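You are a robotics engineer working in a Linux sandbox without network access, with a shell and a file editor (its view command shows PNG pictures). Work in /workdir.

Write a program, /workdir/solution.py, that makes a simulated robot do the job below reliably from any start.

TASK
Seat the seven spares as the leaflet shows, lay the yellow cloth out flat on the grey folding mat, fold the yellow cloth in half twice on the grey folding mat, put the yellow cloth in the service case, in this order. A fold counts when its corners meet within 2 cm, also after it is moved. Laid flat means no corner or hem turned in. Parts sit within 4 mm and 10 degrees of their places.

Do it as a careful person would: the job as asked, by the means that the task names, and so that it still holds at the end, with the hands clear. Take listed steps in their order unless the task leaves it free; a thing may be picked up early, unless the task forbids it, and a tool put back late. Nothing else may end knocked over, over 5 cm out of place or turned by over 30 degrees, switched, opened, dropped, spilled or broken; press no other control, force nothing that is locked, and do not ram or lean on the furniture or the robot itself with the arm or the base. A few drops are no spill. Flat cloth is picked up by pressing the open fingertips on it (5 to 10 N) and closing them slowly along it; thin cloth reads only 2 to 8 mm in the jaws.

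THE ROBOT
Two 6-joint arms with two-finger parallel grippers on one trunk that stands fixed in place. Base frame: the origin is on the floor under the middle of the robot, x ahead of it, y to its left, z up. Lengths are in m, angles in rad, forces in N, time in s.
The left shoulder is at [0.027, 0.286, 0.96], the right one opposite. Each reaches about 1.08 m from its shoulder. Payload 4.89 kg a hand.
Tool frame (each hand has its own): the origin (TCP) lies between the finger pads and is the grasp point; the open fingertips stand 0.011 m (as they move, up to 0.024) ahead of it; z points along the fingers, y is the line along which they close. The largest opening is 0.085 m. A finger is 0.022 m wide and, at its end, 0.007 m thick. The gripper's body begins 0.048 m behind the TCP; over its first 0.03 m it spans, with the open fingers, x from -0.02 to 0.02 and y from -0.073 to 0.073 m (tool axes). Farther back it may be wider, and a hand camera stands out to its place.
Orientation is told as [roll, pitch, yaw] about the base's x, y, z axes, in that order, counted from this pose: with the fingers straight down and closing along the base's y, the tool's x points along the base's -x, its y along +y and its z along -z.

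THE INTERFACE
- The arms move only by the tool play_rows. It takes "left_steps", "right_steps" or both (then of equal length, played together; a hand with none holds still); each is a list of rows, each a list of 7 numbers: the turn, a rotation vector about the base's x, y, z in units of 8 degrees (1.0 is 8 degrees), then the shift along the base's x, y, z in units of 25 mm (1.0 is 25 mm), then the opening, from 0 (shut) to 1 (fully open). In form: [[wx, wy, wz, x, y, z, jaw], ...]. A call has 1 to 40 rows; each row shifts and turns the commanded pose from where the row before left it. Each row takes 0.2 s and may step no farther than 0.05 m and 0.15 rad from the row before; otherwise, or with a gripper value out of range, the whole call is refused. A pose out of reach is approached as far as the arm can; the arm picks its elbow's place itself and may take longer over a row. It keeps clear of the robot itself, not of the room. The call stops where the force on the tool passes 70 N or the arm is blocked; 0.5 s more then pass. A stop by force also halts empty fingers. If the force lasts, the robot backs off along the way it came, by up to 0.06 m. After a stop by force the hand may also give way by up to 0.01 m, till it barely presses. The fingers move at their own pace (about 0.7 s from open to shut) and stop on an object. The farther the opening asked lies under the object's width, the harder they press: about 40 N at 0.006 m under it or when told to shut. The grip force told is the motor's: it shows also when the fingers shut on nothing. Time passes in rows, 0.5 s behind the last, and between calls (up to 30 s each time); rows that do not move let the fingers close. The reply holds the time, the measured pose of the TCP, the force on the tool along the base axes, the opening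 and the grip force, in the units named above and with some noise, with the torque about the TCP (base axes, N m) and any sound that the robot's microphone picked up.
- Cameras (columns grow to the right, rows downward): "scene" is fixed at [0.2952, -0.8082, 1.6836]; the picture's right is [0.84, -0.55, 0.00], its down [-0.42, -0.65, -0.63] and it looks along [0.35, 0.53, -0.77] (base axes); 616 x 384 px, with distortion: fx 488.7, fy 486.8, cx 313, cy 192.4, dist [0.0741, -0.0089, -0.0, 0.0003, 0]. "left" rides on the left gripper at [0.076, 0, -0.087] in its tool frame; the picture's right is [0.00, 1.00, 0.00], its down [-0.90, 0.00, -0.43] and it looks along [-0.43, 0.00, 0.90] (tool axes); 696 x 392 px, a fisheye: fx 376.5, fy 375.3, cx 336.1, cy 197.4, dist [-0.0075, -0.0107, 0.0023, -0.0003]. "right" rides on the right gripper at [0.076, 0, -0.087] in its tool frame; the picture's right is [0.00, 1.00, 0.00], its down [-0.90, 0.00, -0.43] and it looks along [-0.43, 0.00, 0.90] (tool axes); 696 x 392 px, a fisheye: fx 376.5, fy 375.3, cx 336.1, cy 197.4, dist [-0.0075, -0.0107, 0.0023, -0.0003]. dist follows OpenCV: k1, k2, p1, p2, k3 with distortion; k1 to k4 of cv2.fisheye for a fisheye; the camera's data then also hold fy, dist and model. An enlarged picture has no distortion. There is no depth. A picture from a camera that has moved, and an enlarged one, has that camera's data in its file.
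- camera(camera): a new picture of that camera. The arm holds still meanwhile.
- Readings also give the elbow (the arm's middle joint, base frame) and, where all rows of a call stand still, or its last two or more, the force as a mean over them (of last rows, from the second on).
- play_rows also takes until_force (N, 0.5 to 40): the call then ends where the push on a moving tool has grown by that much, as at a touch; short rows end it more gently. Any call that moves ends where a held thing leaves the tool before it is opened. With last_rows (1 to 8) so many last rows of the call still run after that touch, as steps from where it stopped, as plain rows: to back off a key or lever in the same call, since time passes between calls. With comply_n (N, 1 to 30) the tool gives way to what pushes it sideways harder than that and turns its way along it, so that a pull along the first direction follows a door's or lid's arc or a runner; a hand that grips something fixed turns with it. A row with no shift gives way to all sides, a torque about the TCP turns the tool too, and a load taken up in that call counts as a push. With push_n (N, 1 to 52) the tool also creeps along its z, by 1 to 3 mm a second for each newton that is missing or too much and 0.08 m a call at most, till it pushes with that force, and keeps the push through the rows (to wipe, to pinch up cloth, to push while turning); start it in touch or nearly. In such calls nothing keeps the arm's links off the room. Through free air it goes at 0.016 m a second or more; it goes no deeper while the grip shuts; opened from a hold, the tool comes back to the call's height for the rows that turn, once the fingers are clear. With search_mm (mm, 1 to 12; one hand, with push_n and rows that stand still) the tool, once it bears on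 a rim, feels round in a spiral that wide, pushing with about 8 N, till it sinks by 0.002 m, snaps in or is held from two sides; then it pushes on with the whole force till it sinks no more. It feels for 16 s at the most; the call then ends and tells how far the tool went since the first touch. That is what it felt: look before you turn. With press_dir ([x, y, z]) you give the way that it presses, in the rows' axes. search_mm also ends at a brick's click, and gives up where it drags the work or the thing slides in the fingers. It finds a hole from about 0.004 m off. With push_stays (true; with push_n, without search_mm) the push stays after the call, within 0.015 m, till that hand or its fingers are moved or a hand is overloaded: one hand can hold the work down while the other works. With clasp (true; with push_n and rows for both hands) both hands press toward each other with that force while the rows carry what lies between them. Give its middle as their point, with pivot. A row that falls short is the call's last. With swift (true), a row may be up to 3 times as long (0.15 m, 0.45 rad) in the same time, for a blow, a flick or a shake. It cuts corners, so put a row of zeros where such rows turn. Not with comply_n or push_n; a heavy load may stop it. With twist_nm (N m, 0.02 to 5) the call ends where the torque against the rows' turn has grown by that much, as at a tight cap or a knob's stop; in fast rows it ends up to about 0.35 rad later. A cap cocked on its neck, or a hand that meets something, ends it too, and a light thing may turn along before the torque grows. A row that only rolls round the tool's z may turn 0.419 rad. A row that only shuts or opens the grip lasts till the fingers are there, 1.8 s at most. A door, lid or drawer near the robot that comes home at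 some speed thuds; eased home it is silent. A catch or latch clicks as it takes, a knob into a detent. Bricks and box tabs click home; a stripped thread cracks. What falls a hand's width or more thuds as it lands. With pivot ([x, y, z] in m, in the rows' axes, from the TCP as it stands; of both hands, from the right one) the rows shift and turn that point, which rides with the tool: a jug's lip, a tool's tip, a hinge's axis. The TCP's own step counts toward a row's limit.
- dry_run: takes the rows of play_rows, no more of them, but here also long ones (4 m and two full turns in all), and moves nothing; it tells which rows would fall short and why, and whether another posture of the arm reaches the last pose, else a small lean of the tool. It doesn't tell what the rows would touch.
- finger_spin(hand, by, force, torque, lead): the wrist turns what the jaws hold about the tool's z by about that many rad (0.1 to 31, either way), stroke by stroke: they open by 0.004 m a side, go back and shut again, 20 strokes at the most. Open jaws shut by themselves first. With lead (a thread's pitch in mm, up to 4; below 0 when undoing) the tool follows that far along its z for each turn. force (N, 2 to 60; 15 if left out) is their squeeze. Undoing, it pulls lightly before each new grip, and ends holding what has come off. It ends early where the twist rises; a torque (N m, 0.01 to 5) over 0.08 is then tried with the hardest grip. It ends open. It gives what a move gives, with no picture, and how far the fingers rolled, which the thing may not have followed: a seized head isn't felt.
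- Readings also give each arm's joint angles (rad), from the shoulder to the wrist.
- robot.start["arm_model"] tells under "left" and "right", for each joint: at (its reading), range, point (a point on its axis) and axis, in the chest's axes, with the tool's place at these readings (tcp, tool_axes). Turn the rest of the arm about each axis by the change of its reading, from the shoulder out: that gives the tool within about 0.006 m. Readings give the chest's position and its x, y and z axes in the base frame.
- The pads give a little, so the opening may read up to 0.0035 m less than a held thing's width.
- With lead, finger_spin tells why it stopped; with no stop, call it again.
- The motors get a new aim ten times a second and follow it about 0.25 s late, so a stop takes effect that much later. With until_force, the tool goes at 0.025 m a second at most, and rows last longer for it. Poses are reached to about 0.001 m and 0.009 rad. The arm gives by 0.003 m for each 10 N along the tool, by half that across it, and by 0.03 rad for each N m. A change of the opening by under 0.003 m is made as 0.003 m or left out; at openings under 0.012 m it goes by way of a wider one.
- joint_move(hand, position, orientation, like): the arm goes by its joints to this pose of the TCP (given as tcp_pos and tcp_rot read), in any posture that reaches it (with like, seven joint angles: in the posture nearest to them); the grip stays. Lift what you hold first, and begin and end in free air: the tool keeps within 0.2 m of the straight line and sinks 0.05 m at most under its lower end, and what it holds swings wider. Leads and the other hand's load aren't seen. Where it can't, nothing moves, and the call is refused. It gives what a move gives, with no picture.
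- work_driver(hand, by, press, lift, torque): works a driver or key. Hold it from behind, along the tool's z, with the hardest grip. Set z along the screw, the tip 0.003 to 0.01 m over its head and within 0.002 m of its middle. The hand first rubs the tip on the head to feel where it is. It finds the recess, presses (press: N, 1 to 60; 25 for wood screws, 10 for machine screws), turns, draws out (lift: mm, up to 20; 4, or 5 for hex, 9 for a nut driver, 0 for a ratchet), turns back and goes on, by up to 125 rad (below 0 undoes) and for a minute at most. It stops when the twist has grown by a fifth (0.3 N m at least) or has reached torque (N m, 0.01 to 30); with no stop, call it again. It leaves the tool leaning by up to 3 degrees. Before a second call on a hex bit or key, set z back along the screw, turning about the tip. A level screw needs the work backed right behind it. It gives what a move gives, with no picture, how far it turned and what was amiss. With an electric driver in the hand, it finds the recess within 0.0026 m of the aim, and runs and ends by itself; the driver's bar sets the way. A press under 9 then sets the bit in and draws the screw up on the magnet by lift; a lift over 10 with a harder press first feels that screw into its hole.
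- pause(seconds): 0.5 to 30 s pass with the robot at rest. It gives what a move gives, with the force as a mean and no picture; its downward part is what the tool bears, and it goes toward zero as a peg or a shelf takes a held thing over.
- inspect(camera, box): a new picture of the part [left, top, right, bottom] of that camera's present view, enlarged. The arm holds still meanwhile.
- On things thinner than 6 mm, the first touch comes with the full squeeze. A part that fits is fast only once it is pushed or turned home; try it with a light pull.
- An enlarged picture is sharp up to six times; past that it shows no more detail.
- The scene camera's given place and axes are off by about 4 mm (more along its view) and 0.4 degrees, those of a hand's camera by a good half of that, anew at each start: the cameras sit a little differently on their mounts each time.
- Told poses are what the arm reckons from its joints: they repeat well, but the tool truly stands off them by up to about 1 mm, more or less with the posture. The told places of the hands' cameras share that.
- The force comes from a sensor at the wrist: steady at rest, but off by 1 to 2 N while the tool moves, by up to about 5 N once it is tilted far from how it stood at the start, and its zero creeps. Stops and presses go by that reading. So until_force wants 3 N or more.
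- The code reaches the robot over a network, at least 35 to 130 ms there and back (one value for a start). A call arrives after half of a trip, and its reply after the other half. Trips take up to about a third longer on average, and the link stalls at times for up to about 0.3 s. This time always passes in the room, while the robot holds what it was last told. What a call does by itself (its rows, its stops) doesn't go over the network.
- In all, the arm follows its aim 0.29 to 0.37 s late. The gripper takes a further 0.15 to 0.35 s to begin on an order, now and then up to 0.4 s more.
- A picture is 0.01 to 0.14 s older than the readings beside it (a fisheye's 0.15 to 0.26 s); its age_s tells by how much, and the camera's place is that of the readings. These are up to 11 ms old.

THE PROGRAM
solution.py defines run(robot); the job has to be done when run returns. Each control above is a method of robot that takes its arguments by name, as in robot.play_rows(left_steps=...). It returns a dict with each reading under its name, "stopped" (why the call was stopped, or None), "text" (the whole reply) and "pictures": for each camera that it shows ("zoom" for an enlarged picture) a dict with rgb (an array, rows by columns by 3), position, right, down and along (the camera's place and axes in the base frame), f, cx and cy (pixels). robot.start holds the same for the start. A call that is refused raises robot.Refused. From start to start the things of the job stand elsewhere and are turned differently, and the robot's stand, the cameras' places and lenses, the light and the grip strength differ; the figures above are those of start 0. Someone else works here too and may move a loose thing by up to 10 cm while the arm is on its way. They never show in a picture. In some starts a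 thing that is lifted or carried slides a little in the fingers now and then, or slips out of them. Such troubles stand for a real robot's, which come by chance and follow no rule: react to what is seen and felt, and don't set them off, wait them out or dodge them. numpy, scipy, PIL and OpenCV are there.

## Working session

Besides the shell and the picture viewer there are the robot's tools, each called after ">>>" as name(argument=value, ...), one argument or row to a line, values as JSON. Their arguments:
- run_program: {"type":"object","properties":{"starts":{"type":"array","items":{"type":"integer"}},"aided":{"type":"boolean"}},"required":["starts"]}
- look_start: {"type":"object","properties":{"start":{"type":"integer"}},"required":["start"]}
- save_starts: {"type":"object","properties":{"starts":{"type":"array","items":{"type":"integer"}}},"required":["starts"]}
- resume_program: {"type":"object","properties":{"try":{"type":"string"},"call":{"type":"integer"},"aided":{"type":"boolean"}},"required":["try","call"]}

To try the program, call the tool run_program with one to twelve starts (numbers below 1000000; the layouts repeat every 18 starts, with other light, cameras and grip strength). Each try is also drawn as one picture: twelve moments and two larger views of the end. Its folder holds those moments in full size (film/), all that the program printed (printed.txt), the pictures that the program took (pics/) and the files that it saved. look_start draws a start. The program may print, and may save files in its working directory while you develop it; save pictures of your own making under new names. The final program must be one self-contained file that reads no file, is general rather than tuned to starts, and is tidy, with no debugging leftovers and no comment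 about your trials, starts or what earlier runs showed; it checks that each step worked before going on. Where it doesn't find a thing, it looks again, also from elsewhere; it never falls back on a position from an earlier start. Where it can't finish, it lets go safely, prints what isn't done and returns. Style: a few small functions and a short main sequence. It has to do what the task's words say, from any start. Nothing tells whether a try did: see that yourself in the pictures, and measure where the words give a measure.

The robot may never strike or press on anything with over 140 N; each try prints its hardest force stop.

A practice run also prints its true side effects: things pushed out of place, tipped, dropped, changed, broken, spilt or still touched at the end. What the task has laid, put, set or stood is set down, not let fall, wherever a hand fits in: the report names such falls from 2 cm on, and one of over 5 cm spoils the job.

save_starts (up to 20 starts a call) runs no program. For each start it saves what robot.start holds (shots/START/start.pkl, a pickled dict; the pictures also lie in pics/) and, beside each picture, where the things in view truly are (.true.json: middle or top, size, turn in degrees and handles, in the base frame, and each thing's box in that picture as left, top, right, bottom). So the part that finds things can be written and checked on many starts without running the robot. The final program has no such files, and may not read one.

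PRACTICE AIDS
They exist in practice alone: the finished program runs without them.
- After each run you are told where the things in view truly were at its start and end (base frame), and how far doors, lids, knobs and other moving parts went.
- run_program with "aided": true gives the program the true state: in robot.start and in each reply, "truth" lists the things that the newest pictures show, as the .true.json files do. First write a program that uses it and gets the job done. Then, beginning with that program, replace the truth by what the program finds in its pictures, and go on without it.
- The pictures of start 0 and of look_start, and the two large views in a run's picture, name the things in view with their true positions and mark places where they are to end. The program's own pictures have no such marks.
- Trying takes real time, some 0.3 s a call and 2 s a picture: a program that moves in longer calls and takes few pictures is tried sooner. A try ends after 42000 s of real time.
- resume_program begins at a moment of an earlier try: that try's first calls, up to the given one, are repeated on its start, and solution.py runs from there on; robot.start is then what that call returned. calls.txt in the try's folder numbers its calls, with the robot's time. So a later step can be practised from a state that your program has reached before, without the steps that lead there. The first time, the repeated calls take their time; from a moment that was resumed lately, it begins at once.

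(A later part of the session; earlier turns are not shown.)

```bash
cd /workdir; cat src/e_flat.py src/f_fold.py
```

```text
# ---------------------------------------------------------------- handling the cloth

BITE = 0.037


def cloth_place(scene):
    """Where the flat cloth's middle is to be: on the mat, a little toward where both arms reach best."""
    return scene.mat[:2] + [np.clip(0.3 * (0.6 - scene.mat[0]), -0.017, 0.017), 0]


def tips_at(hand, at, z, yaw, opening, roll=0):
    """The goal that sets the fingertips at height z, either side of a point."""
    way = np.sign(along(yaw) @ (at - ARM_ROOT[hand][:2]))
    pitch = way * next((tilt for tilt in range(50) if reaches(hand, np.r_[at, z + 0.04], yaw, way * tilt, roll)), 50)
    frame = axes(yaw, pitch, roll)
    low = 0.008 * abs(frame[2, 0]) + 0.007 * abs(frame[2, 1])
    return dict(p=np.r_[at, z + low] - frame[:, 2] * tip_ahead(opening), yaw=yaw, tilt=(pitch, roll), w=opening)


def far_yaws(scene):
    """The hands' yaws at the far hem. Where the right one must lean, its camera is turned away from the case."""
    return dict(left=-90, right=90 if reaches('right', np.r_[cloth_place(scene) + [0.12, -0.085], TABLE + 0.05], 90, 6) else -90)


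def raised(goals, dz, **leg):
    return {**{hand: {**goal, 'p': goal['p'] + [0, 0, dz]} for hand, goal in goals.items()}, **leg}


def each(hands, n=None, **goal):
    return {**dict.fromkeys(hands, goal), 'n': n} if n else dict.fromkeys(hands, goal)


def has_cloth(arms, *hands):
    return all(arms.jaw[hand] == 0 and arms.width(hand) > 0.0009 for hand in hands)


def closing_way(yaw, tip):
    """The line along which the fingers close at a yaw, pointing outward at a tip."""
    return along(yaw + 90) * np.sign(along(yaw + 90) @ tip.out)


def hand_yaw(hand, tip, usual, scene):
    """The yaw that closes the fingers most nearly across a tip, near the usual one, and what it costs in awkwardness."""
    def cost(yaw):
        pitch = abs(lean(hand, np.r_[tip.at, MAT_TOP + 0.04], yaw, level=True)[0])
        room = clearance(tip.at - 0.015 * tip.out, yaw, 0.042, MAT_TOP, scene)
        camera = norm(obstacles(scene) - [*tip.at - 0.076 * along(yaw), TABLE + 0.11 - 0.0015 * pitch]).min()
        return (abs(wrap(yaw - 90 - heading(tip.out), 180)) / 30 + max(0, abs(yaw - usual) - 75) / 30 + max(0, pitch - 20) / 5
                + 9 * (room < 0.003) + 9 * (camera < 0.035))

    yaws = -35 * SIDE[hand] + wrap(heading(tip.out) + np.arange(0, 360, 15) + 35 * SIDE[hand])
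    return min((cost(yaw), yaw) for yaw in yaws if abs(yaw + 35 * SIDE[hand]) < 145)[::-1]


def hover(arms, goals):
    """Bring hands from wherever they are to 5 cm over their goals; tells whether they got there."""
    far = {hand: goal for hand, goal in goals.items() if norm((arms.pos(hand) - goal['p'])[:2]) > 0.06}
    rise = {hand: dict(by=[0, 0, max(0, TABLE + 0.16 - arms.pos(hand)[2])]) for hand in far}
    return arms.move(*([rise, raised(far, 0.14)] if far else []), raised(goals, 0.05))


def pinch(arms, tips, yaws, layers=1, roll=1.5):
    """Pinch the cloth at tips: one finger presses on it while the other ploughs the edge up against that one."""
    opening = BITE + 0.003
    for _ in range(3):
        hands = [hand for hand in tips if not has_cloth(arms, hand)]
        outs = {hand: closing_way(yaws[hand], tips[hand]) for hand in hands}

        def goals(places):
            return {hand: tips_at(hand, places[hand] + outs[hand] * (opening / 2 - BITE), MAT_TOP + 0.003 + 0.001 * layers,
                                  yaws[hand], opening, -roll * along(yaws[hand] + 90) @ outs[hand]) for hand in hands}

        if not hover(arms, goals({hand: tips[hand].at for hand in hands})):
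            return False
        places = {hand: edge_near(arms, hand, tips[hand].at, outs[hand]) for hand in hands}
        if any(place is None for place in places.values()):
            return False
        down = goals(places)
        arms.move(raised(down, 0.025), raised(down, 0.006, step=0.01), raised(down, 0, n=3))
        closing = {hand: dict(by=[*outs[hand] * (0.014 - opening) / 2, 0], w=0.014) for hand in hands}
        arms.move(each(hands, 4), {**closing, 'n': 5}, each(hands, w=0), push_n=7)
        arms.say('shut', *hands)  #D
        arms.move(each(hands, 2, by=[0, 0, 0.02]))
        arms.say('pinch', *hands)  #D
        if has_cloth(arms, *tips):
            return True
    return False


def release(arms):
    """Lower whatever holds the cloth to the table, open it and lift it clear."""
    for hand in HANDS:
        if arms.jaw[hand] == 0:
            if has_cloth(arms, hand) and arms.pos(hand)[2] > TABLE + 0.05:
                arms.go(hand, dict(p=[*arms.pos(hand)[:2], TABLE + 0.04]), step=0.005, until_force=4)
            arms.go(hand, dict(w=0.04), dict(by=[0, 0, 0.06]))


def iron(arms, tips, yaws, layers):
    """Pin the cloth with one fingertip, skim outward with the other and press it down on what is turned up at the tips."""
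    outs = {hand: closing_way(yaws[hand], tip) for hand, tip in tips.items()}
    inside = np.clip(max(tip.flaw for tip in tips.values()) + 0.04, 0.06, 0.09)

    def goals(opening, skim):
        roll = np.degrees(skim / (opening + 0.007))
        return {hand: tips_at(hand, tip.at + outs[hand] * (opening / 2 - inside), MAT_TOP + 0.001 * layers + skim / 2, yaws[hand], opening,
                              roll * along(yaws[hand] + 90) @ outs[hand]) for hand, tip in tips.items()}

    if hover(arms, goals(0.016, 0.004)):
        arms.move(raised(goals(0.016, 0.004), 0.014, step=0.02), raised(goals(0.016, 0.004), 0.001, n=3))
        stroke_out = [{**goals(opening, 0.004), 'n': 3} for opening in np.linspace(0.016, inside - 0.012, 5)[1:]]
        arms.move(each(tips, 3), *stroke_out, each(tips, 2), {**goals(inside - 0.012, 0), 'n': 4}, each(tips, 3), push_n=6)
        arms.say('ironed', *tips)  #D
        arms.move(each(tips, 3, by=[0, 0, 0.05]))


def leaning(hems, yaws, short, z, roll, opening=0):
    """Goals short of where the hems are to lie, with the hands leaning ahead by roll, as far as there is room before the trunk."""
    goals = {}
    for hand, hem in hems.items():
        at = hem.at - short * hem.out
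        most = np.interp(at[0], [0.37, 0.47], [18, 45]) if hem.out[0] < -0.5 else 45
        goals[hand] = tips_at(hand, at, MAT_TOP + z, yaws[hand], opening, -min(roll, most) * np.sign(along(yaws[hand] + 90) @ hem.out))
    return goals


def lay_off(arms, hems, yaws, layers, roll):
    """Open wide without dragging the cloth, brush the pinched hems down ahead and iron them."""
    z = 0.004 * layers + 0.022
    arms.move({**leaning(hems, yaws, BITE + 0.014, z, roll, 0.04), 'n': 4}, each(hems, 5),
              {**leaning(hems, yaws, 0.001, z, roll, 0.04), 'n': 5}, each(hems, 3), each(hems, 3, by=[0, 0, 0.04]))
    for h in hems: snap(arms, h, np.r_[hems[h].at - 0.03 * hems[h].out, 0.75], 0.07, 'off' + h[0]) if SNAP else 0  #D
    iron(arms, hems, yaws, max(1, 2 * layers))
SNAP = 1  #D


def nearer_hand(at, scene):
    return 'left' if at[1] > scene.mat[1] - 0.2 and norm(at - ARM_ROOT['left'][:2]) < norm(at - ARM_ROOT['right'][:2]) + 0.15 else 'right'


def smooth(arms, scene, tips):
    """Iron at each of the tips in turn."""
    for tip in sorted(tips, key=lambda tip: (tip.at[1] > scene.mat[1] - 0.05, heading(tip.out))):
        hand = 'left' if tip.at[1] > scene.mat[1] - 0.05 else 'right'
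        yaw, cost = hand_yaw(hand, tip._replace(at=tip.at + 0.01 * tip.out), arms.angles(hand)[0], scene)
        stand_by(arms, HANDS[hand == 'left'], scene)
        log('   iron', hand, tip, round(yaw), round(cost, 1))  #D
        if cost < 6:
            iron(arms, {hand: tip}, {hand: yaw}, 1)


# ---------------------------------------------------------------- laying the cloth flat

def trail(arms, scene, hand):
    """Let the cloth hang from one hand and draw it out along the mat; tells whether it is still held."""
    def at(y, z):
        return dict(p=[scene.mat[0] - 0.03, scene.mat[1] + y, z], yaw=0)

    here = arms.pos(hand)
    arms.go(hand, dict(p=[*(here[:2] + at(-0.12, 0)['p'][:2]) / 2, TABLE + 0.36]), at(-0.17, TABLE + 0.43), step=0.04)
    if has_cloth(arms, hand):
        arms.go(hand, at(-0.05, TABLE + 0.36), at(0.22, TABLE + 0.08), at(0.26, TABLE + 0.035), step=0.035)
    arms.say('trailed', hand)  #D
    return has_cloth(arms, hand)


def lay(arms, scene, slack):
    """Stretch the cloth between both hands, let it hang before the table and draw it over the edge onto the mat."""
    start, span = (arms.pos('left') + arms.pos('right'))[:2] / 2, (arms.pos('left') - arms.pos('right'))[:2]
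    yaws, width, turn = far_yaws(scene), norm(span), wrap(heading(span) - 90)
    edge, (x, y) = scene.mat[0] - 0.218, cloth_place(scene)

    def both(x, z, y=y, skew=0):
        return {hand: dict(p=[*[x, y] + side * along(90 + skew) * width / 2, TABLE + z], yaw=yaws[hand]) for hand, side in SIDE.items()}

    legs = []
    for part in 0.25, 0.5, 0.75, 1:
        at = start + part * ([edge + 0.1, y] - start)
        legs.append(both(at[0], min(0.34, 0.06 + 0.4 * part), at[1], (1 - part) * turn))
        for hand in HANDS:
            legs[-1][hand]['yaw'] += (1 - part) * (arms.angles(hand)[0] - yaws[hand])
    arms.move(*legs, step=0.04)
    if slack:
        width = max(width, 0.3)
        arms.move(both(edge + 0.1, 0.34), step=0.005, until_force=3)
        arms.say('taut', *HANDS)  #D
        width = arms.pos('left')[1] - arms.pos('right')[1] - 0.005
    log('   span %.3f' % width)  #D
    if has_cloth(arms, *HANDS):
        arms.move(both(edge - 0.04, 0.33), both(edge - 0.04, np.interp(edge, [0.27, 0.35], [0.14, 0.08])))
        arms.move(both(edge + 0.05, 0.07), step=0.04)
    hems = {hand: Tip(np.array([x + CLOTH / 2, y + side * width / 2]), along(0)) for hand, side in SIDE.items()}
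    arms.move({**leaning(hems, yaws, 0.11, 0.03, 0), 'step': 0.035}, {**leaning(hems, yaws, BITE, 0.012, 0), 'step': 0.02})
    arms.say('laid', *HANDS)  #D
    for h in hems: snap(arms, h, np.r_[hems[h].at - 0.03 * hems[h].out, 0.75], 0.07, 'laid' + h[0]) if SNAP else 0  #D
    lay_off(arms, hems, yaws, 0, 0)


def best_hem(cloth, scene):
    """Two grips on the stretch of outline most like a whole hem, for the left and the right hand, and the hands' yaws; or None."""
    pairs = []
    for a, b in permutations(cloth.tips, 2):
        span = a.at - b.at
        if 0.2 < norm(span) < 0.3 and abs(wrap(heading(span) - 80)) < 90:
            way = 1 if cross(span, cloth.outline.mean(0) - b.at) < 0 else -1
            hem = cloth.outline.take(a.index + way * np.arange(way * (b.index - a.index) % len(cloth.outline)), 0, mode='wrap')
            tips = dict(left=beside(cloth, a, way), right=beside(cloth, b, -way))
            cost = sum(tip.flaw for tip in tips.values()) / 4 + max(0, abs(norm(span) - CLOTH) - 0.005) / 0.015
            cost += abs(cross(hem - b.at, unit(span))).max() / 0.015 + abs(wrap(heading(span) - 90)) / 60
            pairs.append((cost + 2 * (way < 0), len(pairs), tips, heading(span) - 90))
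    for cost, _, tips, turn in sorted(pairs)[:4]:
        fits = {hand: hand_yaw(hand, tip, far_yaws(scene)[hand] + turn, scene) for hand, tip in tips.items()}
        log('   pair %.1f' % cost, tips['left'].at, tips['right'].at, fits)  #D
        if max(fit[1] for fit in fits.values()) < 3:
            return tips, {hand: fit[0] for hand, fit in fits.items()}
    return None


def take_corner(arms, scene, cloth, last):
    """Pinch beside the likeliest corner with one hand, far from the last grip if there was one; gives that hand or None."""
    def cost(tip):
        far = sum(norm(cloth.outline[tip.index] - place) for place in last)
        return tip.flaw - far / 0.02 + hand_yaw(nearer_hand(tip.at, scene), tip, 0, scene)[1]

    tip = min((beside(cloth, tip, way) for tip in cloth.tips for way in (1, -1)), key=cost)
    hand = nearer_hand(tip.at, scene)
    yaw, cost = hand_yaw(hand, tip, 0, scene)
    log('   corner', hand, tip, yaw, cost)  #D
    stand_by(arms, HANDS[hand == 'left'], scene)
    return hand if cost < 8 and pinch(arms, {hand: tip}, {hand: yaw}) else None


def take_neighbour(arms, scene):
    """With the cloth trailing from the left hand, pinch it with the right beside the next corner, or where that should be."""
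    held = arms.pos('left')[:2]
    cloth = see_cloth(arms, scene, held - [0, 0.2], 'right')
    if cloth is None or norm(cloth.outline - held).max() < 0.27:
        return False
    reach = norm(cloth.outline - held)
    axis, ring = unit(cloth.outline[reach.argmax()] - held), np.flatnonzero(abs(reach - 0.22) < 0.02)
    widest = ring[abs(cross(cloth.outline[ring] - held, axis)).argmax()]
    ends = [Tip(cloth.outline[widest], axis, 2, widest)] + [tip for tip in cloth.tips if 0.18 < norm(tip.at - held) < 0.27]
    tips = [min((beside(cloth, end, way) for way in (1, -1)), key=lambda tip: norm(tip.at - held)) for end in ends]
    tip = min(tips, key=lambda tip: tip.flaw + max(0, 0.16 - norm(tip.at - held)) / 0.01)
    yaw, cost = hand_yaw('right', tip, heading(held - tip.at) - 90 + far_yaws(scene)['right'], scene)
    log('   neighbour', tip, yaw, cost, norm(tip.at - held).round(3))  #D
    return cost < 4 and pinch(arms, {'right': tip}, {'right': yaw})


def in_place(cloth, scene):
    """Whether the cloth lies square and well within the mat."""
    corners = local(corners_of(cloth), scene.mat)
    return abs(corners).max() < 0.172 and abs(wrap(heading(corners[1] - corners[0]))) < 6


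def lies_flat(cloth):
    return abs(sides_of(corners_of(cloth)) - CLOTH - 0.004).max() < 0.007 and not flaws(cloth, 0.016)


def flatten(arms, scene, at):
    """Lay the cloth out flat on the mat, taking it up again by a better hem until it is."""
    last, areas = [], [0]
    for _ in range(24):
        cloth = find_cloth(arms, scene, at)
        at = cloth_place(scene)
        if cloth.area > 0.95 and in_place(cloth, scene):
            found = flaws(cloth)
            if 0 < len(found) <= 3:
                smooth(arms, scene, found)
                cloth = find_cloth(arms, scene, at)
            if in_place(cloth, scene) and lies_flat(cloth):
                return cloth
        gaining = cloth.area > 0.5 and (len(areas) < 3 or cloth.area > min(0.85, max(areas[:-1]) + 0.05))
        grips = gaining and best_hem(cloth, scene)
        last, areas = last * (not grips), areas + [cloth.area] if grips else [0]
        if grips:
            if pinch(arms, *grips):
                lay(arms, scene, cloth.area < 0.85)
        else:
            hand = take_corner(arms, scene, cloth, last)
            last = [arms.pos(hand)[:2]] if hand and trail(arms, scene, hand) else []
            if last and hand == 'left' and take_neighbour(arms, scene):
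                lay(arms, scene, True)
                last = []
        release(arms)
    raise Unfinished('the cloth could not be laid flat')


# ---------------------------------------------------------------- folding and stowing the cloth

def turn_over(arms, hems, targets, layers):
    """Carry the pinched hems over onto their targets, leaning so that they come to lie the other way up."""
    yaws = {hand: arms.angles(hand)[0] for hand in hems}

    def at(part, z, roll):
        places = {hand: Tip(hem.at - 2 * BITE * hem.out + part * (targets[hand].at - hem.at + 2 * BITE * hem.out), -hem.out)
                  for hand, hem in hems.items()}
        return leaning(places, yaws, BITE, z, roll)

    arms.move(at(0.2, 0.065, 0), step=0.02)
    if has_cloth(arms, *hems):
        arms.move(at(0.5, 0.09, 15), {**at(0.8, 0.05, 36), 'step': 0.015}, {**at(1, 0.004 * layers + 0.011, 45), 'step': 0.015}, step=0.02)
        arms.say('over', *hems)  #D
        if has_cloth(arms, *hems):
            lay_off(arms, targets, yaws, layers, 45)
            return True
        arms.move(at(0.5, 0.09, 15), at(0.2, 0.05, 0), step=0.02)
    arms.move(at(0, 0.012, 0), step=0.015)
    return False


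def fold(arms, scene, cloth, layers):
    """Fold the flat cloth from far to near, or the doubled one from right to left."""
    near_right, far_right, far_left, near_left = corners_of(cloth)
    if layers == 2:
        moving, still, parts = (near_right, far_right), (near_left, far_left), dict(left=0.5)
    else:
        moving, still, parts = (far_right, far_left), (near_right, near_left), dict(left=0.8, right=0.2)
    out = unit(sum(moving) - sum(still))
    hems = {hand: Tip(moving[0] + part * (moving[1] - moving[0]), out) for hand, part in parts.items()}
    targets = {hand: Tip(still[0] + part * (still[1] - still[0]), -out) for hand, part in parts.items()}
    yaws = {hand: heading(out) + (90 if layers == 2 else far_yaws(scene)[hand]) for hand in hems}
    if not (pinch(arms, hems, yaws, layers, 2.5 * layers - 1) and turn_over(arms, hems, targets, layers)):
        release(arms)
        return None
    cloth = find_cloth(arms, scene, sum(still) / 2 + CLOTH / 4 * out)
    flaws(cloth); truth_gaps(arms)  #D
    return cloth


def stow(arms, scene, cloth):
    """Draw the folded cloth by its crease over the case's rim and lay it in the large compartment."""
    stand_by(arms, 'left', scene)
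    scene.case = find_case(arms, scene.filled, scene.case)
    near_right, far_right, _, _ = corners_of(cloth)
    crease = Tip((near_right + far_right) / 2, turned(unit(far_right - near_right), -90))
    if not pinch(arms, {'right': crease}, {'right': wrap(heading(crease.out) + 90)}, 4, 6):
        release(arms)
        return False

    def over(y, z):
        return tips_at('right', placed([-0.059, y - 0.036], scene.case), z, scene.case[2], 0)

    arms.go('right', tips_at('right', crease.at + 0.02 * crease.out, MAT_TOP + 0.06, arms.angles('right')[0], 0),
            over(0.11, MAT_TOP + 0.06), step=0.02)
    arms.go('right', over(0.02, CASE_FLOOR + 0.05), over(0, CASE_FLOOR + 0.025), over(0, CASE_FLOOR + 0.01), step=0.015)
    arms.say('stowed', 'right')  #D
    arms.move(each(['right'], 5, w=0.05, by=[*-0.018 * along(scene.case[2] + 90), 0]), each(['right'], 3), each(['right'], 5, by=[0, 0, 0.08]))
    cloth = see_cloth(arms, scene, placed([-0.059, 0], scene.case), 'right', 0.14)
    if cloth: flaws(cloth); log('   in case', local(cloth.outline, scene.case).min(0), local(cloth.outline, scene.case).max(0)); truth_gaps(arms)  #D
    return True


def truth_gaps(arms):  #D
    for t in arms.thing('yellow cloth'):  #D
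        C = np.array(t['own_corners']); log('   GAPS', [round(norm(C[i] - C[j]) * 1000) for i, j in ((0, 1), (2, 3), (1, 2), (3, 0), (0, 2), (1, 3))], 'z', ((C[:, 2] - 0.743) * 1000).round(), t['lies_open'])  #D
```

```bash
cd /workdir; ls /tmp/src_bak_1500; diff /tmp/src_bak_1500/e_flat.py src/e_flat.py > /dev/null; cat /tmp/src_bak_1500/e_flat.py; cat /tmp/src_bak_1500/f_fold.py
```

```text
a_base.py
b_see.py
c_spares.py
d_see.py
e_flat.py
f_fold.py
m_cal.py
m_cloth.py
m_drop.py
m_flat.py
m_spares.py
m_x1.py
m_x2.py
m_x3.py
m_x4.py
m_x5.py
m_y1.py
m_y2.py
m_y3.py
m_y4.py
m_y5.py
m_z1.py
m_z2.py
m_z3.py
state.py
x_dev.py
x_prim.py


# ---------------------------------------------------------------- handling the cloth

FLAT = 0.02


def cloth_place(scene):
    """Where the flat cloth's middle is to be: on the mat, a little toward where both arms reach best."""
    return scene.mat[:2] + [np.clip(0.3 * (0.6 - scene.mat[0]), -0.02, 0.02), 0.005]


def tips_at(hand, at, z, yaw, opening, roll=0):
    """The goal that sets the fingertips at height z, either side of a point."""
    way = np.sign(along(yaw) @ (at - ARM_ROOT[hand][:2]))
    pitch = way * next((tilt for tilt in range(50) if reaches(hand, np.r_[at, z + 0.06], yaw, way * tilt, roll)), 50)
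    frame = axes(yaw, pitch, roll)
    low = 0.008 * abs(frame[2, 0]) + 0.007 * abs(frame[2, 1])
    return dict(p=np.r_[at, z + low] - frame[:, 2] * tip_ahead(opening), yaw=yaw, tilt=(pitch, roll), w=opening)


def raised(goals, dz, **leg):
    return {**{hand: {**goal, 'p': goal['p'] + [0, 0, dz]} for hand, goal in goals.items()}, **leg}


def each(hands, n=None, **goal):
    return {**dict.fromkeys(hands, goal), 'n': n} if n else dict.fromkeys(hands, goal)


def has_cloth(arms, hand):
    return arms.jaw[hand] == 0 and arms.width(hand) > 0.0009


def closing_way(yaw, tip):
    """The line along which the fingers close at a yaw, pointing outward at a tip."""
    return along(yaw + 90) * np.sign(along(yaw + 90) @ tip.out)


def hand_yaw(hand, tip, usual, scene):
    """The yaw that closes the fingers most nearly across a tip, near the usual one, and what it costs in awkwardness."""
    def cost(yaw):
        pitch = abs(lean(hand, np.r_[tip.at, MAT_TOP + 0.06], yaw, level=True)[0])
        room = clearance(tip.at - 0.015 * tip.out, yaw, 0.042, MAT_TOP, scene)
        camera = norm(obstacles(scene) - [*tip.at - 0.076 * along(yaw), TABLE + 0.11 - 0.0015 * pitch]).min()
        return (abs(wrap(yaw - 90 - heading(tip.out), 180)) / 30 + max(0, abs(yaw - usual) - 75) / 30 + max(0, pitch - 20) / 5
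                + 9 * (room < 0.003) + 9 * (camera < 0.035))

    yaws = -35 * SIDE[hand] + wrap(heading(tip.out) + np.arange(0, 360, 15) + 35 * SIDE[hand])
    return min((cost(yaw), yaw) for yaw in yaws if abs(yaw + 35 * SIDE[hand]) < 145)[::-1]


def hover(arms, goals):
    """Bring hands from wherever they are to 6 cm over their goals; tells whether they got there."""
    far = {hand: goal for hand, goal in goals.items() if norm((arms.pos(hand) - goal['p'])[:2]) > 0.06}
    rise = {hand: dict(by=[0, 0, max(0, TABLE + 0.16 - arms.pos(hand)[2])]) for hand in far}
    return arms.move(*([rise, raised(far, 0.14)] if far else []), raised(goals, 0.06))


def pinch(arms, tips, yaws, layers=1, opening=0.04, roll=1.5):
    """Pinch the cloth at tips: one finger presses on it while the other ploughs the edge up against that one."""
    for _ in range(3):
        hands = [hand for hand in tips if not has_cloth(arms, hand)]
        outs = {hand: closing_way(yaws[hand], tips[hand]) for hand in hands}

        def goals(places):
            return {hand: tips_at(hand, places[hand] - outs[hand] * (opening / 2 - 0.003), MAT_TOP + 0.003 + 0.001 * layers,
                                  yaws[hand], opening, -roll * along(yaws[hand] + 90) @ outs[hand]) for hand in hands}

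        if not hover(arms, goals({hand: tips[hand].at for hand in hands})):
            return False
        places = {hand: edge_near(arms, hand, tips[hand]) for hand in hands}
        if any(place is None for place in places.values()):
            return False
        down = goals(places)
        arms.move(raised(down, 0.025), raised(down, 0.006, step=0.01), raised(down, 0, n=3))
        closing = {hand: dict(by=[*outs[hand] * (0.014 - opening) / 2, 0], w=0.014) for hand in hands}
        arms.move(each(hands, 4), {**closing, 'n': 5}, each(hands, w=0), push_n=7)
        arms.say('shut', *hands)  #D
        arms.move(each(hands, 2, by=[0, 0, 0.02]))
        arms.say('pinch', *hands)  #D
        if all(has_cloth(arms, hand) for hand in tips):
            return True
    return False


def release(arms):
    """Lower whatever holds the cloth to the table, open it and lift it clear."""
    for hand in HANDS:
        if arms.jaw[hand] == 0:
            if has_cloth(arms, hand) and arms.pos(hand)[2] > TABLE + 0.05:
                arms.go(hand, dict(p=[*arms.pos(hand)[:2], TABLE + 0.04]), step=0.005, until_force=4)
            arms.go(hand, dict(w=0.04), dict(by=[0, 0, 0.06]))


def iron(arms, tips, yaws, layers, force=6):
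    """Pin the cloth with one fingertip, skim outward with the other and press it down on what is turned up at the tips."""
    outs = {hand: closing_way(yaws[hand], tip) for hand, tip in tips.items()}
    inside = np.clip(max(tip.flaw for tip in tips.values()) + 0.04, 0.06, 0.09)

    def goals(opening, skim):
        roll = np.degrees(skim / (opening + 0.007))
        return {hand: tips_at(hand, tip.at + outs[hand] * (opening / 2 - inside), MAT_TOP + 0.001 * layers + skim / 2, yaws[hand], opening,
                              roll * along(yaws[hand] + 90) @ outs[hand]) for hand, tip in tips.items()}

    if hover(arms, goals(0.016, 0.004)):
        arms.move(raised(goals(0.016, 0.004), 0.014, step=0.02), raised(goals(0.016, 0.004), 0.001, n=3))
        stroke_out = [{**goals(opening, 0.004), 'n': 3} for opening in np.linspace(0.016, inside - 0.012, 5)[1:]]
        arms.move(each(tips, 3), *stroke_out, each(tips, 2), {**goals(inside - 0.012, 0), 'n': 4}, each(tips, 3), push_n=force)
        arms.say('ironed', *tips)  #D
        arms.move(each(tips, 3, by=[0, 0, 0.05]))


def nearer_hand(at, scene):
    return 'left' if at[1] > scene.mat[1] - 0.2 and norm(at - ARM_ROOT['left'][:2]) < norm(at - ARM_ROOT['right'][:2]) + 0.15 else 'right'


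def smooth(arms, scene, tips, layers=1):
    """Iron at each of the tips in turn."""
    for tip in sorted(tips, key=lambda tip: (tip.at[1] > scene.mat[1] - 0.05, heading(tip.out))):
        hand = 'left' if tip.at[1] > scene.mat[1] - 0.05 else 'right'
        yaw, cost = hand_yaw(hand, tip._replace(at=tip.at + 0.01 * tip.out), arms.angles(hand)[0], scene)
        stand_by(arms, HANDS[hand == 'left'], scene)
        log('   iron', hand, tip, round(yaw), round(cost, 1))  #D
        if cost < 6:
            iron(arms, {hand: tip}, {hand: yaw}, layers)


def slide(arms, scene, corners):
    """Drag the flat cloth to its place under the open fingertips, if it lies askew or off that place."""
    middle, turn = corners.mean(0), wrap(heading(corners[1] + corners[2] - corners[0] - corners[3]) - scene.mat[2])
    shift = cloth_place(scene) - middle
    log('   off', shift, turn)  #D
    if norm(shift) < 0.012 and abs(turn) < 5:
        return False
    lead = 0.06 * unit(shift)
    start = {'left': tips_at('left', middle + lead, MAT_TOP + 0.004, turn, OPEN)}
    stand_by(arms, 'right', scene)
    if hover(arms, start):
        arms.move(raised(start, 0.012, step=0.02), raised(start, 0, n=3))
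        end = tips_at('left', middle + shift + turned(lead, -turn), MAT_TOP + 0.004, 0, OPEN)
        arms.move(each(start, 3), {'left': end, 'n': 8 + int(norm(shift) / 0.005)}, each(start, 2), push_n=3)
        arms.say('slid', 'left')  #D
        arms.go('left', dict(by=[0, 0, 0.05]))
    return True


# ---------------------------------------------------------------- laying the cloth flat

def trail(arms, scene, hand):
    """Let the cloth hang from one hand and draw it out along the mat; tells whether it is still held."""
    def at(y, z):
        return dict(p=[scene.mat[0] - 0.03, scene.mat[1] + y, z], yaw=0)

    here = arms.pos(hand)
    arms.go(hand, dict(p=[*(here[:2] + at(-0.12, 0)['p'][:2]) / 2, TABLE + 0.36]), at(-0.17, TABLE + 0.43), step=0.04)
    if has_cloth(arms, hand):
        arms.go(hand, at(-0.05, TABLE + 0.36), at(0.22, TABLE + 0.08), at(0.28, TABLE + 0.035), step=0.035)
    arms.say('trailed', hand)  #D
    return has_cloth(arms, hand)


def lay(arms, scene, widest):
    """Stretch the cloth between both hands, let it hang before the table and draw it over the edge onto the mat."""
    start, span = (arms.pos('left') + arms.pos('right'))[:2] / 2, (arms.pos('left') - arms.pos('right'))[:2]
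    yaws, width, turn = {hand: arms.angles(hand)[0] for hand in HANDS}, norm(span), wrap(heading(span) - 90)
    edge, middle = scene.mat[0] - 0.218, cloth_place(scene)[1]

    def both(x, z, width, yaw=90, y=middle, skew=0):
        return {hand: dict(p=[*[x, y] + side * along(90 + skew) * width / 2, TABLE + z], yaw=-side * yaw) for hand, side in SIDE.items()}

    legs = []
    for part in 0.25, 0.5, 0.75, 1:
        x, y = start + part * ([edge + 0.1, middle] - start)
        legs.append(both(x, min(0.34, 0.06 + 0.4 * part), width - 0.005, y=y, skew=(1 - part) * turn))
        for hand in HANDS:
            legs[-1][hand]['yaw'] += (1 - part) * (yaws[hand] + 90 * SIDE[hand])
    arms.move(*legs, step=0.04)
    arms.move(both(edge + 0.1, 0.34, max(widest, width)), step=0.005, until_force=3)
    arms.say('taut', *HANDS)  #D
    width = arms.pos('left')[1] - arms.pos('right')[1] - 0.005
    inset = np.clip((CLOTH - width) / 2, 0.012, 0.035)
    end = cloth_place(scene)[0] + CLOTH / 2 - inset
    log('   span %.3f' % width, [t['own_corners'] for t in arms.thing('yellow cloth')])  #D
    if all(has_cloth(arms, hand) for hand in HANDS):
        arms.move(both(edge - 0.04, 0.33, width), both(edge - 0.04, np.interp(edge, [0.27, 0.35], [0.14, 0.08]), width))
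        arms.move(both(edge + 0.05, 0.07, width), step=0.04)
    arms.move({**both(end - 0.08, 0.05, width), 'step': 0.035}, {**both(end, 0.04, width - 0.004, 45), 'step': 0.02})
    arms.say('laid', *HANDS)  #D


def best_pair(cloth, scene, last):
    """The two tips most like neighbouring corners, for the left and the right hand, and the hands' yaws; or None."""
    pairs = []
    for a, b in permutations(cloth.tips, 2):
        span = a.at - b.at
        if 0.18 < norm(span) < 0.3 and abs(wrap(heading(span) - 80)) < 90:
            beyond = cross(span, cloth.outline.mean(0) - b.at) < 0
            first, second = (a, b) if beyond else (b, a)
            hem = np.roll(cloth.outline, -first.index, 0)[:(second.index - first.index) % len(cloth.outline)]
            again = sum(norm(tip.at - place) < 0.05 for tip in (a, b) for place in last)
            cost = (a.flaw + b.flaw) * (1 if cloth.area < 0.85 else 0.2) + max(0, abs(norm(span) - CLOTH) - 0.005) / 0.015
            cost += abs(cross(hem - b.at, unit(span))).max() / 0.015 + again + abs(wrap(heading(span) - 90)) / 60
            pairs.append((cost + (not beyond) * (1 if cloth.area < 0.85 else 5), len(pairs), a, b, beyond))
    for cost, _, a, b, beyond in sorted(pairs)[:4]:
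        tips = dict(left=a, right=b)
        fits = {hand: hand_yaw(hand, tip, heading(a.at - b.at) - 180 * (hand == 'left'), scene) for hand, tip in tips.items()}
        log('   pair %.1f' % cost, a.at, b.at, beyond, fits)  #D
        if max(fit[1] for fit in fits.values()) < 3:
            return tips, {hand: fit[0] for hand, fit in fits.items()}
    return None


def take_corner(arms, scene, cloth, last):
    """Pinch the likeliest corner with one hand, far from the last grip if there was one; gives that hand or None."""
    def cost(tip):
        return tip.flaw - sum(norm(tip.at - place) for place in last) / 0.02 + hand_yaw(nearer_hand(tip.at, scene), tip, 0, scene)[1]

    tip = min(cloth.tips, key=cost)
    hand = nearer_hand(tip.at, scene)
    yaw, cost = hand_yaw(hand, tip, 0, scene)
    log('   corner', hand, tip, yaw, cost)  #D
    stand_by(arms, HANDS[hand == 'left'], scene)
    return hand if cost < 8 and pinch(arms, {hand: tip}, {hand: yaw}) else None


def take_neighbour(arms, scene):
    """With the cloth trailing from a corner in the left hand, pinch the next corner, or the hem near it, with the right."""
    held = arms.pos('left')[:2]
    cloth = see_cloth(arms, scene, held - [0, 0.2], 'right')
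    if cloth is None or norm(cloth.outline - held).max() < 0.3:
        return False
    reach = norm(cloth.outline - held)
    axis, ring = unit(cloth.outline[reach.argmax()] - held), np.flatnonzero(abs(reach - 0.26) < 0.02)
    widest = ring[abs(cross(cloth.outline[ring] - held, axis)).argmax()]
    hem = Tip(cloth.outline[widest], turned(unit(np.diff(cloth.outline.take([widest - 8, widest + 8], 0, mode='wrap'), axis=0)[0]), -90), 1.5)
    tip = min([hem] + [tip for tip in cloth.tips if 0.21 < norm(tip.at - held) < 0.28], key=lambda tip: tip.flaw)
    yaw, cost = hand_yaw('right', tip, heading(held - tip.at), scene)
    log('   neighbour', tip, yaw, cost)  #D
    return cost < 4 and pinch(arms, {'right': tip}, {'right': yaw})


def lies_flat(arms, scene, cloth):
    """Centre and iron a cloth that is nearly open; gives it as it then lies, and whether that is flat on the mat."""
    for attempt in range(3):
        if sides_of(corners_of(cloth)).min() < CLOTH - 0.045:
            return cloth, False
        if slide(arms, scene, corners_of(cloth)):
            cloth = find_cloth(arms, scene, cloth_place(scene))
        found = flaws(cloth)
        curled = [tip for tip in corner_tips(cloth) if not attempt and all(norm(tip.at - other.at) > 0.03 for other in found)]
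        smooth(arms, scene, found + curled)
        cloth = find_cloth(arms, scene, cloth_place(scene))
        if cloth.area < 0.85:
            return cloth, False
        left = flaws(cloth, FLAT)
        if not left and abs(sides_of(corners_of(cloth)) - CLOTH - 0.004).max() < 0.011 and on_mat(cloth.outline, scene):
            return cloth, True
        if sum(tip.flaw for tip in left) > 0.8 * sum(tip.flaw for tip in found):
            break
    return cloth, False


def flatten(arms, scene, at):
    """Lay the cloth out flat on the mat, taking it up again by better corners until it is."""
    last, areas = [], [0]
    for _ in range(24):
        cloth = find_cloth(arms, scene, at)
        at = cloth_place(scene)
        if cloth.area > 0.9:
            cloth, flat = lies_flat(arms, scene, cloth)
            if flat:
                return cloth
        gaining = cloth.area > 0.5 and (len(areas) < 3 or cloth.area > min(0.85, max(areas[:-1]) + 0.05))
        pair = gaining and best_pair(cloth, scene, last)
        areas = areas + [cloth.area] if pair else [0]
        if pair:
            if pinch(arms, *pair):
                lay(arms, scene, 0.25 if cloth.area > 0.85 else 0.3)
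        else:
            hand = take_corner(arms, scene, cloth, last if len(last) == 1 else [])
            if hand and trail(arms, scene, hand) and hand == 'left' and take_neighbour(arms, scene):
                lay(arms, scene, 0.3)
        last = [arms.pos(hand)[:2] for hand in HANDS if arms.pos(hand)[2] < TABLE + 0.12]
        release(arms)
    raise Unfinished('the cloth could not be laid flat')


# ---------------------------------------------------------------- folding and stowing the cloth

BITE = 0.037


def turn_over(arms, hems, targets, layers):
    """Carry the pinched hems over onto their targets, leaning so that they come to lie the other way up."""
    yaws = {hand: arms.angles(hand)[0] for hand in hems}

    def at(part, z, roll):
        return {hand: tips_at(hand, hem.at - BITE * hem.out + part * (targets[hand] - hem.at + 2 * BITE * hem.out), MAT_TOP + z,
                              yaws[hand], 0, roll * np.sign(along(yaws[hand] + 90) @ hem.out)) for hand, hem in hems.items()}

    arms.move(at(0.2, 0.065, 0), step=0.02)
    if all(has_cloth(arms, hand) for hand in hems):
        arms.move(at(0.5, 0.09, 15), {**at(0.8, 0.05, 36), 'step': 0.015}, {**at(1, 0.004 * layers + 0.011, 45), 'step': 0.015}, step=0.02)
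        arms.say('over', *hems)  #D
        if all(has_cloth(arms, hand) for hand in hems):
            return True
        arms.move(at(0.5, 0.09, 15), at(0.2, 0.05, 0), step=0.02)
    arms.move(at(0, 0.012, 0), step=0.015)
    release(arms)
    return False


def lay_off(arms, hands, way):
    """Open wide without dragging the cloth, and brush the pinched hem down along the way it came."""
    arms.move(each(hands, 4, w=0.04, by=[*-0.014 * way, 0.012]), each(hands, 5), each(hands, 5, by=[*0.05 * way, 0]),
              each(hands, 3), each(hands, 3, by=[0, 0, 0.05]))


def fold(arms, scene, cloth, layers):
    """Fold the flat cloth from far to near (from near to far close to the robot), or the doubled one from right to left."""
    near_right, far_right, far_left, near_left = corners_of(cloth)
    if layers == 2:
        moving, still, parts = (near_right, far_right), (near_left, far_left), dict(left=0.5)
    else:
        moving, still, parts = (far_right, far_left), (near_right, near_left), dict(left=0.78, right=0.22)
        if scene.mat[0] < 0.58:
            moving, still = still, moving
    out = unit(sum(moving) - sum(still))
    hems = {hand: Tip(moving[0] + part * (moving[1] - moving[0]), out) for hand, part in parts.items()}
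    targets = {hand: still[0] + part * (still[1] - still[0]) for hand, part in parts.items()}
    yaws = {hand: heading(out) + 90 if layers == 2 else wrap(heading(out), 180) - 90 * SIDE[hand] for hand in hems}
    if layers == 1 and abs(tips_at('right', hems['right'].at, MAT_TOP, yaws['right'], 0)['tilt'][0]) > 8:
        yaws['right'] = yaws['left']
    if not (pinch(arms, hems, yaws, layers, roll=2.5 * layers - 1) and turn_over(arms, hems, targets, layers)):
        release(arms)
        return None
    lay_off(arms, hems, -out)
    iron(arms, {hand: Tip(targets[hand], -out) for hand in hems}, yaws, 2 * layers)
    cloth = find_cloth(arms, scene, sum(still) / 2 + CLOTH / 4 * out)
    found = flaws(cloth)
    truth_gaps(arms)  #D
    if found:
        smooth(arms, scene, found, 2 * layers)
        cloth = find_cloth(arms, scene, cloth.outline.mean(0))
        flaws(cloth)
        truth_gaps(arms)  #D
    return cloth


def stow(arms, scene, cloth):
    """Draw the folded cloth by its crease over the case's rim and lay it in the large compartment."""
    stand_by(arms, 'left', scene)
    scene.case = find_case(arms, scene.filled, scene.case)
    near_right, far_right, _, _ = corners_of(cloth)
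    crease = Tip((near_right + far_right) / 2, turned(unit(far_right - near_right), -90))
    if not pinch(arms, {'right': crease}, {'right': wrap(heading(crease.out) + 90)}, 4, 0.036, 6):
        release(arms)
        return False

    def over(y, z):
        return tips_at('right', placed([-0.059, y - 0.036], scene.case), z, scene.case[2], 0)

    arms.go('right', tips_at('right', crease.at + 0.02 * crease.out, MAT_TOP + 0.06, arms.angles('right')[0], 0),
            over(0.11, MAT_TOP + 0.06), step=0.02)
    arms.go('right', over(0.02, CASE_FLOOR + 0.05), over(0, CASE_FLOOR + 0.025), over(0, CASE_FLOOR + 0.01), step=0.015)
    arms.say('stowed', 'right')  #D
    arms.move(each(['right'], 5, w=0.05, by=[*-0.018 * along(scene.case[2] + 90), 0]), each(['right'], 3), each(['right'], 5, by=[0, 0, 0.08]))
    cloth = see_cloth(arms, scene, placed([-0.059, 0], scene.case), 'right', 0.14)
    if cloth: flaws(cloth); log('   in case', local(cloth.outline, scene.case).min(0), local(cloth.outline, scene.case).max(0)); truth_gaps(arms)  #D
    return True


def truth_gaps(arms):  #D
    for t in arms.thing('yellow cloth'):  #D
        C = np.array(t['own_corners']); log('   GAPS', [round(norm(C[i] - C[j]) * 1000) for i, j in ((0, 1), (2, 3), (1, 2), (3, 0), (0, 2), (1, 3))], 'z', ((C[:, 2] - 0.743) * 1000).round(), t['lies_open'])  #D
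```

```bash
cd /workdir; cat src/m_z4.py src/m_z5.py src/m_cloth.py src/x_dev.py src/state.py b.sh build.sh; cat dev/zs.py dev/tops.py dev/tail.py dev/sheet.py
```

```text
def lay2(arms, scene, high, low):
    start, span = (arms.pos('left') + arms.pos('right'))[:2] / 2, (arms.pos('left') - arms.pos('right'))[:2]
    yaws, width, turn = far_yaws(scene), norm(span), wrap(heading(span) - 90)
    edge, (x, y) = scene.mat[0] - 0.218, cloth_place(scene)

    def both(x, z, y=y, skew=0):
        return {hand: dict(p=[*[x, y] + side * along(90 + skew) * width / 2, TABLE + z], yaw=yaws[hand]) for hand, side in SIDE.items()}

    legs = []
    for part in 0.25, 0.5, 0.75, 1:
        at = start + part * ([edge + 0.1, y] - start)
        legs.append(both(at[0], min(0.34, 0.06 + 0.4 * part), at[1], (1 - part) * turn))
        for hand in HANDS:
            legs[-1][hand]['yaw'] += (1 - part) * (arms.angles(hand)[0] - yaws[hand])
    arms.move(*legs, step=0.04)
    arms.move(both(edge - 0.04, 0.33), both(edge - 0.04, 0.14), both(edge + 0.05, high + 0.024), step=0.04)
    hems = {hand: Tip(np.array([x + CLOTH / 2, y + side * width / 2]), along(0)) for hand, side in SIDE.items()}
    arms.move({**leaning(hems, yaws, 0.11, high, 0), 'step': 0.03}, {**leaning(hems, yaws, BITE + low / 4, low, 0), 'step': 0.015})
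    arms.say('laid', *HANDS)
    for h in hems: snap(arms, h, np.r_[hems[h].at - 0.06 * hems[h].out, 0.78], 0.07, 'laid' + h[0])
    arms.move(each(HANDS, w=OPEN), each(HANDS, 3), each(HANDS, 3, by=[0.02, 0, 0.02]))


def run(robot):
    arms, scene = resumed(robot, STATE)
    for g in 0.012, 0.012, 0.045, 0.045, 0.012:
        cloth = find_cloth(arms, scene, scene.mat)
        nr, fr, fl, nl = corners_of(cloth)
        u = unit(nl - nr); out = turned(u, 90)
        tips = dict(left=Tip(nl - g * u, out), right=Tip(nr + g * u, out))
        if pinch(arms, tips, {h: far_yaws(scene)[h] + heading(u) - 90 for h in HANDS}):
            for h in HANDS: snap(arms, h, arms.pos(h) - [0, 0, 0.02], 0.04, 'grip' + h[0])
            lay2(arms, scene, 0.08, 0.05)
        release(arms)
    find_cloth(arms, scene, scene.mat)


def run(robot):
    arms, scene = resumed(robot, STATE)
    cloth = find_cloth(arms, scene, scene.mat)
    for k in range(6):
        robot.pause(seconds=30); log(k, truth_cloth(arms))
    tip = corner_tips(cloth)[1]; hand = 'right'
    stand_by(arms, 'left', scene)
    yaw = heading(tip.out)
    def edge(d, z, lean=35):
        # lowest edge of the shut fingertips d outside the corner, hand leaning outward
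        frame = axes(yaw, -lean, 0)
        p = np.r_[tip.at + d * tip.out, MAT_TOP + z] - frame[:, 2] * tip_ahead(0) + 0.011 * frame[:, 0]
        return dict(p=p, yaw=yaw, tilt=(-lean, 0), w=0)
    log(edge(0, 0), reaches(hand, edge(0, 0)['p'], yaw, -35))
    for push in 0.008, 0.016, 0.024:
        hover(arms, {hand: edge(-0.01, 0)})
        snap(arms, hand, np.r_[tip.at - 0.01 * tip.out, 0.75], 0.04, 'a%d' % (push * 1000))
        arms.go(hand, edge(-0.014, 0.018), edge(-0.002, 0.008), edge(0.004, 0.002), step=0.004)
        arms.move(each([hand], 3), push_n=3); arms.say('down', hand)
        snap(arms, hand, np.r_[tip.at - 0.01 * tip.out, 0.75], 0.04, 'b%d' % (push * 1000))
        arms.move(each([hand], 8, by=[*-(push + 0.004) * tip.out, 0]), each([hand], 2), push_n=3); arms.say('pushed', hand)
        snap(arms, hand, np.r_[tip.at - 0.01 * tip.out, 0.75], 0.04, 'c%d' % (push * 1000))
        arms.move(each([hand], 4, by=[*0.03 * tip.out, 0.004]), each([hand], 3, by=[0, 0, 0.04]))
        snap(arms, hand, np.r_[tip.at - 0.01 * tip.out, 0.75], 0.04, 'd%d' % (push * 1000))


def run(robot):
    arms = Arms(robot)
    try:
        scene = survey(arms); scene.filled = 7
        pickle.dump((scene.mat, scene.leaflet, scene.case, arms.mount), open('scene.pkl', 'wb'))
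        cloth = flatten(arms, scene, placed([0, 0.28], scene.mat))
        log('FLAT', arms.n, arms.reading['clock'])
        cloth = fold(arms, scene, cloth, 1)
        log('FOLD1', arms.n, bool(cloth))
        cloth = cloth and fold(arms, scene, cloth, 2)
        log('FOLD2', arms.n, bool(cloth))
        log('STOW', cloth and stow(arms, scene, cloth), arms.n, arms.reading['clock'])
    except Unfinished as e:
        print('not done:', e); log('not done', e)
    except Exception:
        import traceback; log(traceback.format_exc()); print('BUG')


def truth_cloth(arms, hand='left'):
    r = arms.robot.camera(camera='scene'); arms.n += 1; arms.truth = r.get('truth')
    t = arms.thing('yellow cloth')[0]
    return np.array(t['own_corners']), t['lies_open']


def square(C):
    m = C.mean(0)
    return {k: C[np.argmax((C - m)[:, :2] @ v)] for k, v in dict(nl=(-1, 1), nr=(-1, -1), fl=(1, 1), fr=(1, -1)).items()}


def snap(arms, hand, at, r, tag):
    pic = arms.look(hand, at, r)
    cv2.imwrite('sv_%03d_%s.jpg' % (arms.n, tag), pic['rgb'][::-1, ::-1, ::-1])
    t = arms.thing('yellow cloth')
    if t: log('   snap', arms.n, tag, t[0]['lies_open'], t[0]['own_corners'])


def observe(arms, hand, at, yaw, dist=0.16, height=0.09, pitch=40):
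    arms.go(hand, dict(p=[*(at[:2] - along(yaw) * dist), TABLE + height + 0.08], yaw=yaw, tilt=(pitch, 0), w=OPEN), dict(by=[0, 0, -0.08]))


def topview(arms, mat, tag, side=True):
    arms.move({'right': dict(p=[mat[0] - 0.15, mat[1] - 0.36, 1.0], yaw=0), 'left': dict(w=OPEN, by=[0, 0, 0.1])})
    pic = arms.view('left', np.r_[mat[:2], MAT_TOP], 0.23, 0.36, 0, back=0.06)
    im = np.nan_to_num(sample(pic, grid(mat, 0.2, 0.0005), 0.744)).astype(np.uint8)[..., ::-1].copy()
    t = arms.thing('yellow cloth')[0]; C = np.array(t['own_corners'])
    for j, c in enumerate(C):
        q = ((c[:2] - mat[:2]) / 0.0005 + 400)[::-1].astype(int); cv2.circle(im, tuple(q), 4, (0, 0, 255), -1); cv2.putText(im, '%d' % round((c[2] - 0.743) * 1000), tuple(q + [6, -6]), 0, 0.8, (255, 0, 0), 2)
    cv2.imwrite('sv_%03d_%s.jpg' % (arms.n, tag), im)
    pickle.dump((pic, t, mat), open('sv_%03d_%s.pkl' % (arms.n, tag), 'wb'))
    log('   top', arms.n, tag, t['lies_open'], C.tolist(), 'sides', norm(C - np.roll(C, 1, 0)).round(3), 'diag', norm(C - np.roll(C, 2, 0))[:2].round(3))
    if side: sideview(arms, np.r_[C.mean(0)[:2], 0.75], tag)
    return C


def sideview(arms, p, tag, r=0.17):
    sc = arms.lens.get('scene')
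    if sc is None: sc = arms.lens['scene'] = arms.robot.camera(camera='scene')['pictures']['scene']; arms.n += 1
    uv = project(sc, p); s = r / norm(p - sc['position']) * sc['f']
    b = np.clip([uv[0] - s * 1.2, uv[1] - s * 1.2, uv[0] + s * 1.2, uv[1] + s * 1.2], 0, [616, 384, 616, 384])
    r = arms.robot.inspect(camera='scene', box=[int(v) for v in b]); arms.n += 1; arms.truth = r.get('truth')
    cv2.imwrite('sv_%03d_%s_s.jpg' % (arms.n, tag), r['pictures']['zoom']['rgb'][..., ::-1])
    log('   side', arms.n, tag, [t['own_corners'] for t in arms.thing('yellow cloth')])
MAT_TOP = TABLE + 0.002


def resumed(robot, state):
    arms = Arms(robot)
    mat, leaflet, case, mount = state
    arms.mount = {h: np.array(m) for h, m in mount.items()}
    return arms, SimpleNamespace(mat=np.array(mat), leaflet=np.array(leaflet), case=np.array(case), loose=[], filled=7)

STATE = ([0.6872041211560639, 0.09331974133836615, -0.05619523801629331], [0.8924776536061664, -0.19193713158032205, 0.0], [0.6704563690962366, -0.20068061321613884, -0.04082495706631956], {'left': [0.002344591843050809, 0.0021170580504867665, 0.0008169699439713916, 0.0002859136375200217, 0.00016895314326086325, 0.001607199146356783], 'right': [-0.0036260986927532084, 0.0014745055776456493, 0.00040160503495709736, 0.001403060736193794, 0.0020402329832386918, -0.0028014951685161583]})
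#!/bin/bash
./build.sh a_base.py b_see.py c_spares.py d_see.py e_flat.py $( [ -f src/f_fold.py ] && echo f_fold.py ) x_dev.py state.py "$@"
#!/bin/bash
# usage: build.sh files...   (dev build);  FINAL=1 build.sh files...
cd /workdir/src
if [ -n "$FINAL" ]; then cat "$@" | grep -v '#D$' > ../solution.py; else cat "$@" > ../solution.py; fi
cd ..; python3 -c "import ast;ast.parse(open('solution.py').read())" && wc -l solution.py
import sys, re, ast, numpy as np
for s in sys.argv[2:]:
    print('==', s); ev = ''
    for l in open('runs/%s_start%s/log.txt' % (sys.argv[1], s)):
        m = re.match(r'   cloth (\d+) (\w+) area (\S+) (\S+) (.*)', l)
        if m:
            if float(m[3]) > 0.88 and m[5] != 'None':
                C = np.array(ast.literal_eval(m[5])); mid = C.mean(0)
                names = [('n', 'f')[int(c[0] > mid[0])] + ('r', 'l')[int(c[1] > mid[1])] for c in C]
                print('  ', ev, m[1], m[4], ' '.join('%s%3d' % (n, round((c[2] - 0.743) * 1000)) for n, c in zip(names, C)), ' sides', (np.linalg.norm(C - np.roll(C, 1, 0), axis=1) * 1000).round().astype(int)); ev = ''
            else: ev += '(%s)' % m[3][1:]
        elif ' laid     left' in l: ev += 'L'
        elif ' trailed' in l: ev += 'T'
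        elif ' ironed' in l: ev += 'i'
        elif ' slid' in l: ev += 's'
        elif 'held thing left' in l and 'STOPPED' in l: ev += '!'
        elif l.startswith('FLAT'): break
import sys, glob, cv2, numpy as np
sys.path.insert(0,'dev'); from sheet import sheet
run, size = sys.argv[1], int(sys.argv[2]); ims=[]
for a in sys.argv[3:]:
    s, *r = a.split(':'); lo, hi = (int(r[0]), int(r[1])) if r else (0, 9999)
    for x in sorted(glob.glob('runs/%s_start%s/sv_*_left.jpg'%(run,s))+glob.glob('runs/%s_start%s/sv_*_right.jpg'%(run,s))):
        n=int(x.split('sv_')[1][:3])
        if lo<=n<=hi:
            im=cv2.resize(cv2.imread(x),(size,size),interpolation=cv2.INTER_AREA); cv2.putText(im,'%s:%d'%(s,n),(3,18),0,0.6,(255,255,255),2); ims.append(im)
sheet(ims,1800//size,size)
import sys, glob
sys.path.insert(0, 'dev'); from sheet import sheet
import cv2, numpy as np
run, n = sys.argv[1], int(sys.argv[2]); files = []
for s in sys.argv[3:]:
    f = sorted(glob.glob('runs/%s_start%s/sv_*.jpg' % (run, s)))[-n:]
    ims = []
    for x in f:
        im = cv2.resize(cv2.imread(x), (360, 360), interpolation=cv2.INTER_AREA); cv2.putText(im, s + ':' + x.split('sv_')[1][:-4], (3, 22), 0, 0.8, (255, 255, 255), 2); ims.append(im)
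    files += [np.zeros((360, 360, 3), np.uint8)] * (n - len(ims)) + ims
sheet(files, n, min(300, 1800 // n))
import sys, cv2, numpy as np, glob, os
def sheet(files, cols, w, out='/tmp/a.png', h=None):
    ims = []
    for f in files:
        im = cv2.imread(f) if isinstance(f, str) else f
        s = w / im.shape[1]
        if h: s = min(s, h / im.shape[0])
        im = cv2.resize(im, None, fx=s, fy=s, interpolation=cv2.INTER_AREA if s < 1 else cv2.INTER_CUBIC)
        if isinstance(f, str):
            t = '/'.join(f.split('/')[-3::2])[:-4] if f.count('/') > 1 else f
            cv2.putText(im, t, (3, 14), 0, 0.45, (0, 0, 0), 3); cv2.putText(im, t, (3, 14), 0, 0.45, (255, 255, 255), 1)
        ims.append(im)
    rows = []
    for i in range(0, len(ims), cols):
        r = ims[i:i + cols]; H = max(x.shape[0] for x in r)
        row = np.zeros((H, w * cols, 3), np.uint8)
        for j, x in enumerate(r): row[:x.shape[0], j * w:j * w + min(w, x.shape[1])] = x[:, :w]
        rows.append(row)
    cv2.imwrite(out, np.vstack(rows))
if __name__ == '__main__':
    sheet(sys.argv[3:], int(sys.argv[1]), int(sys.argv[2]))
```

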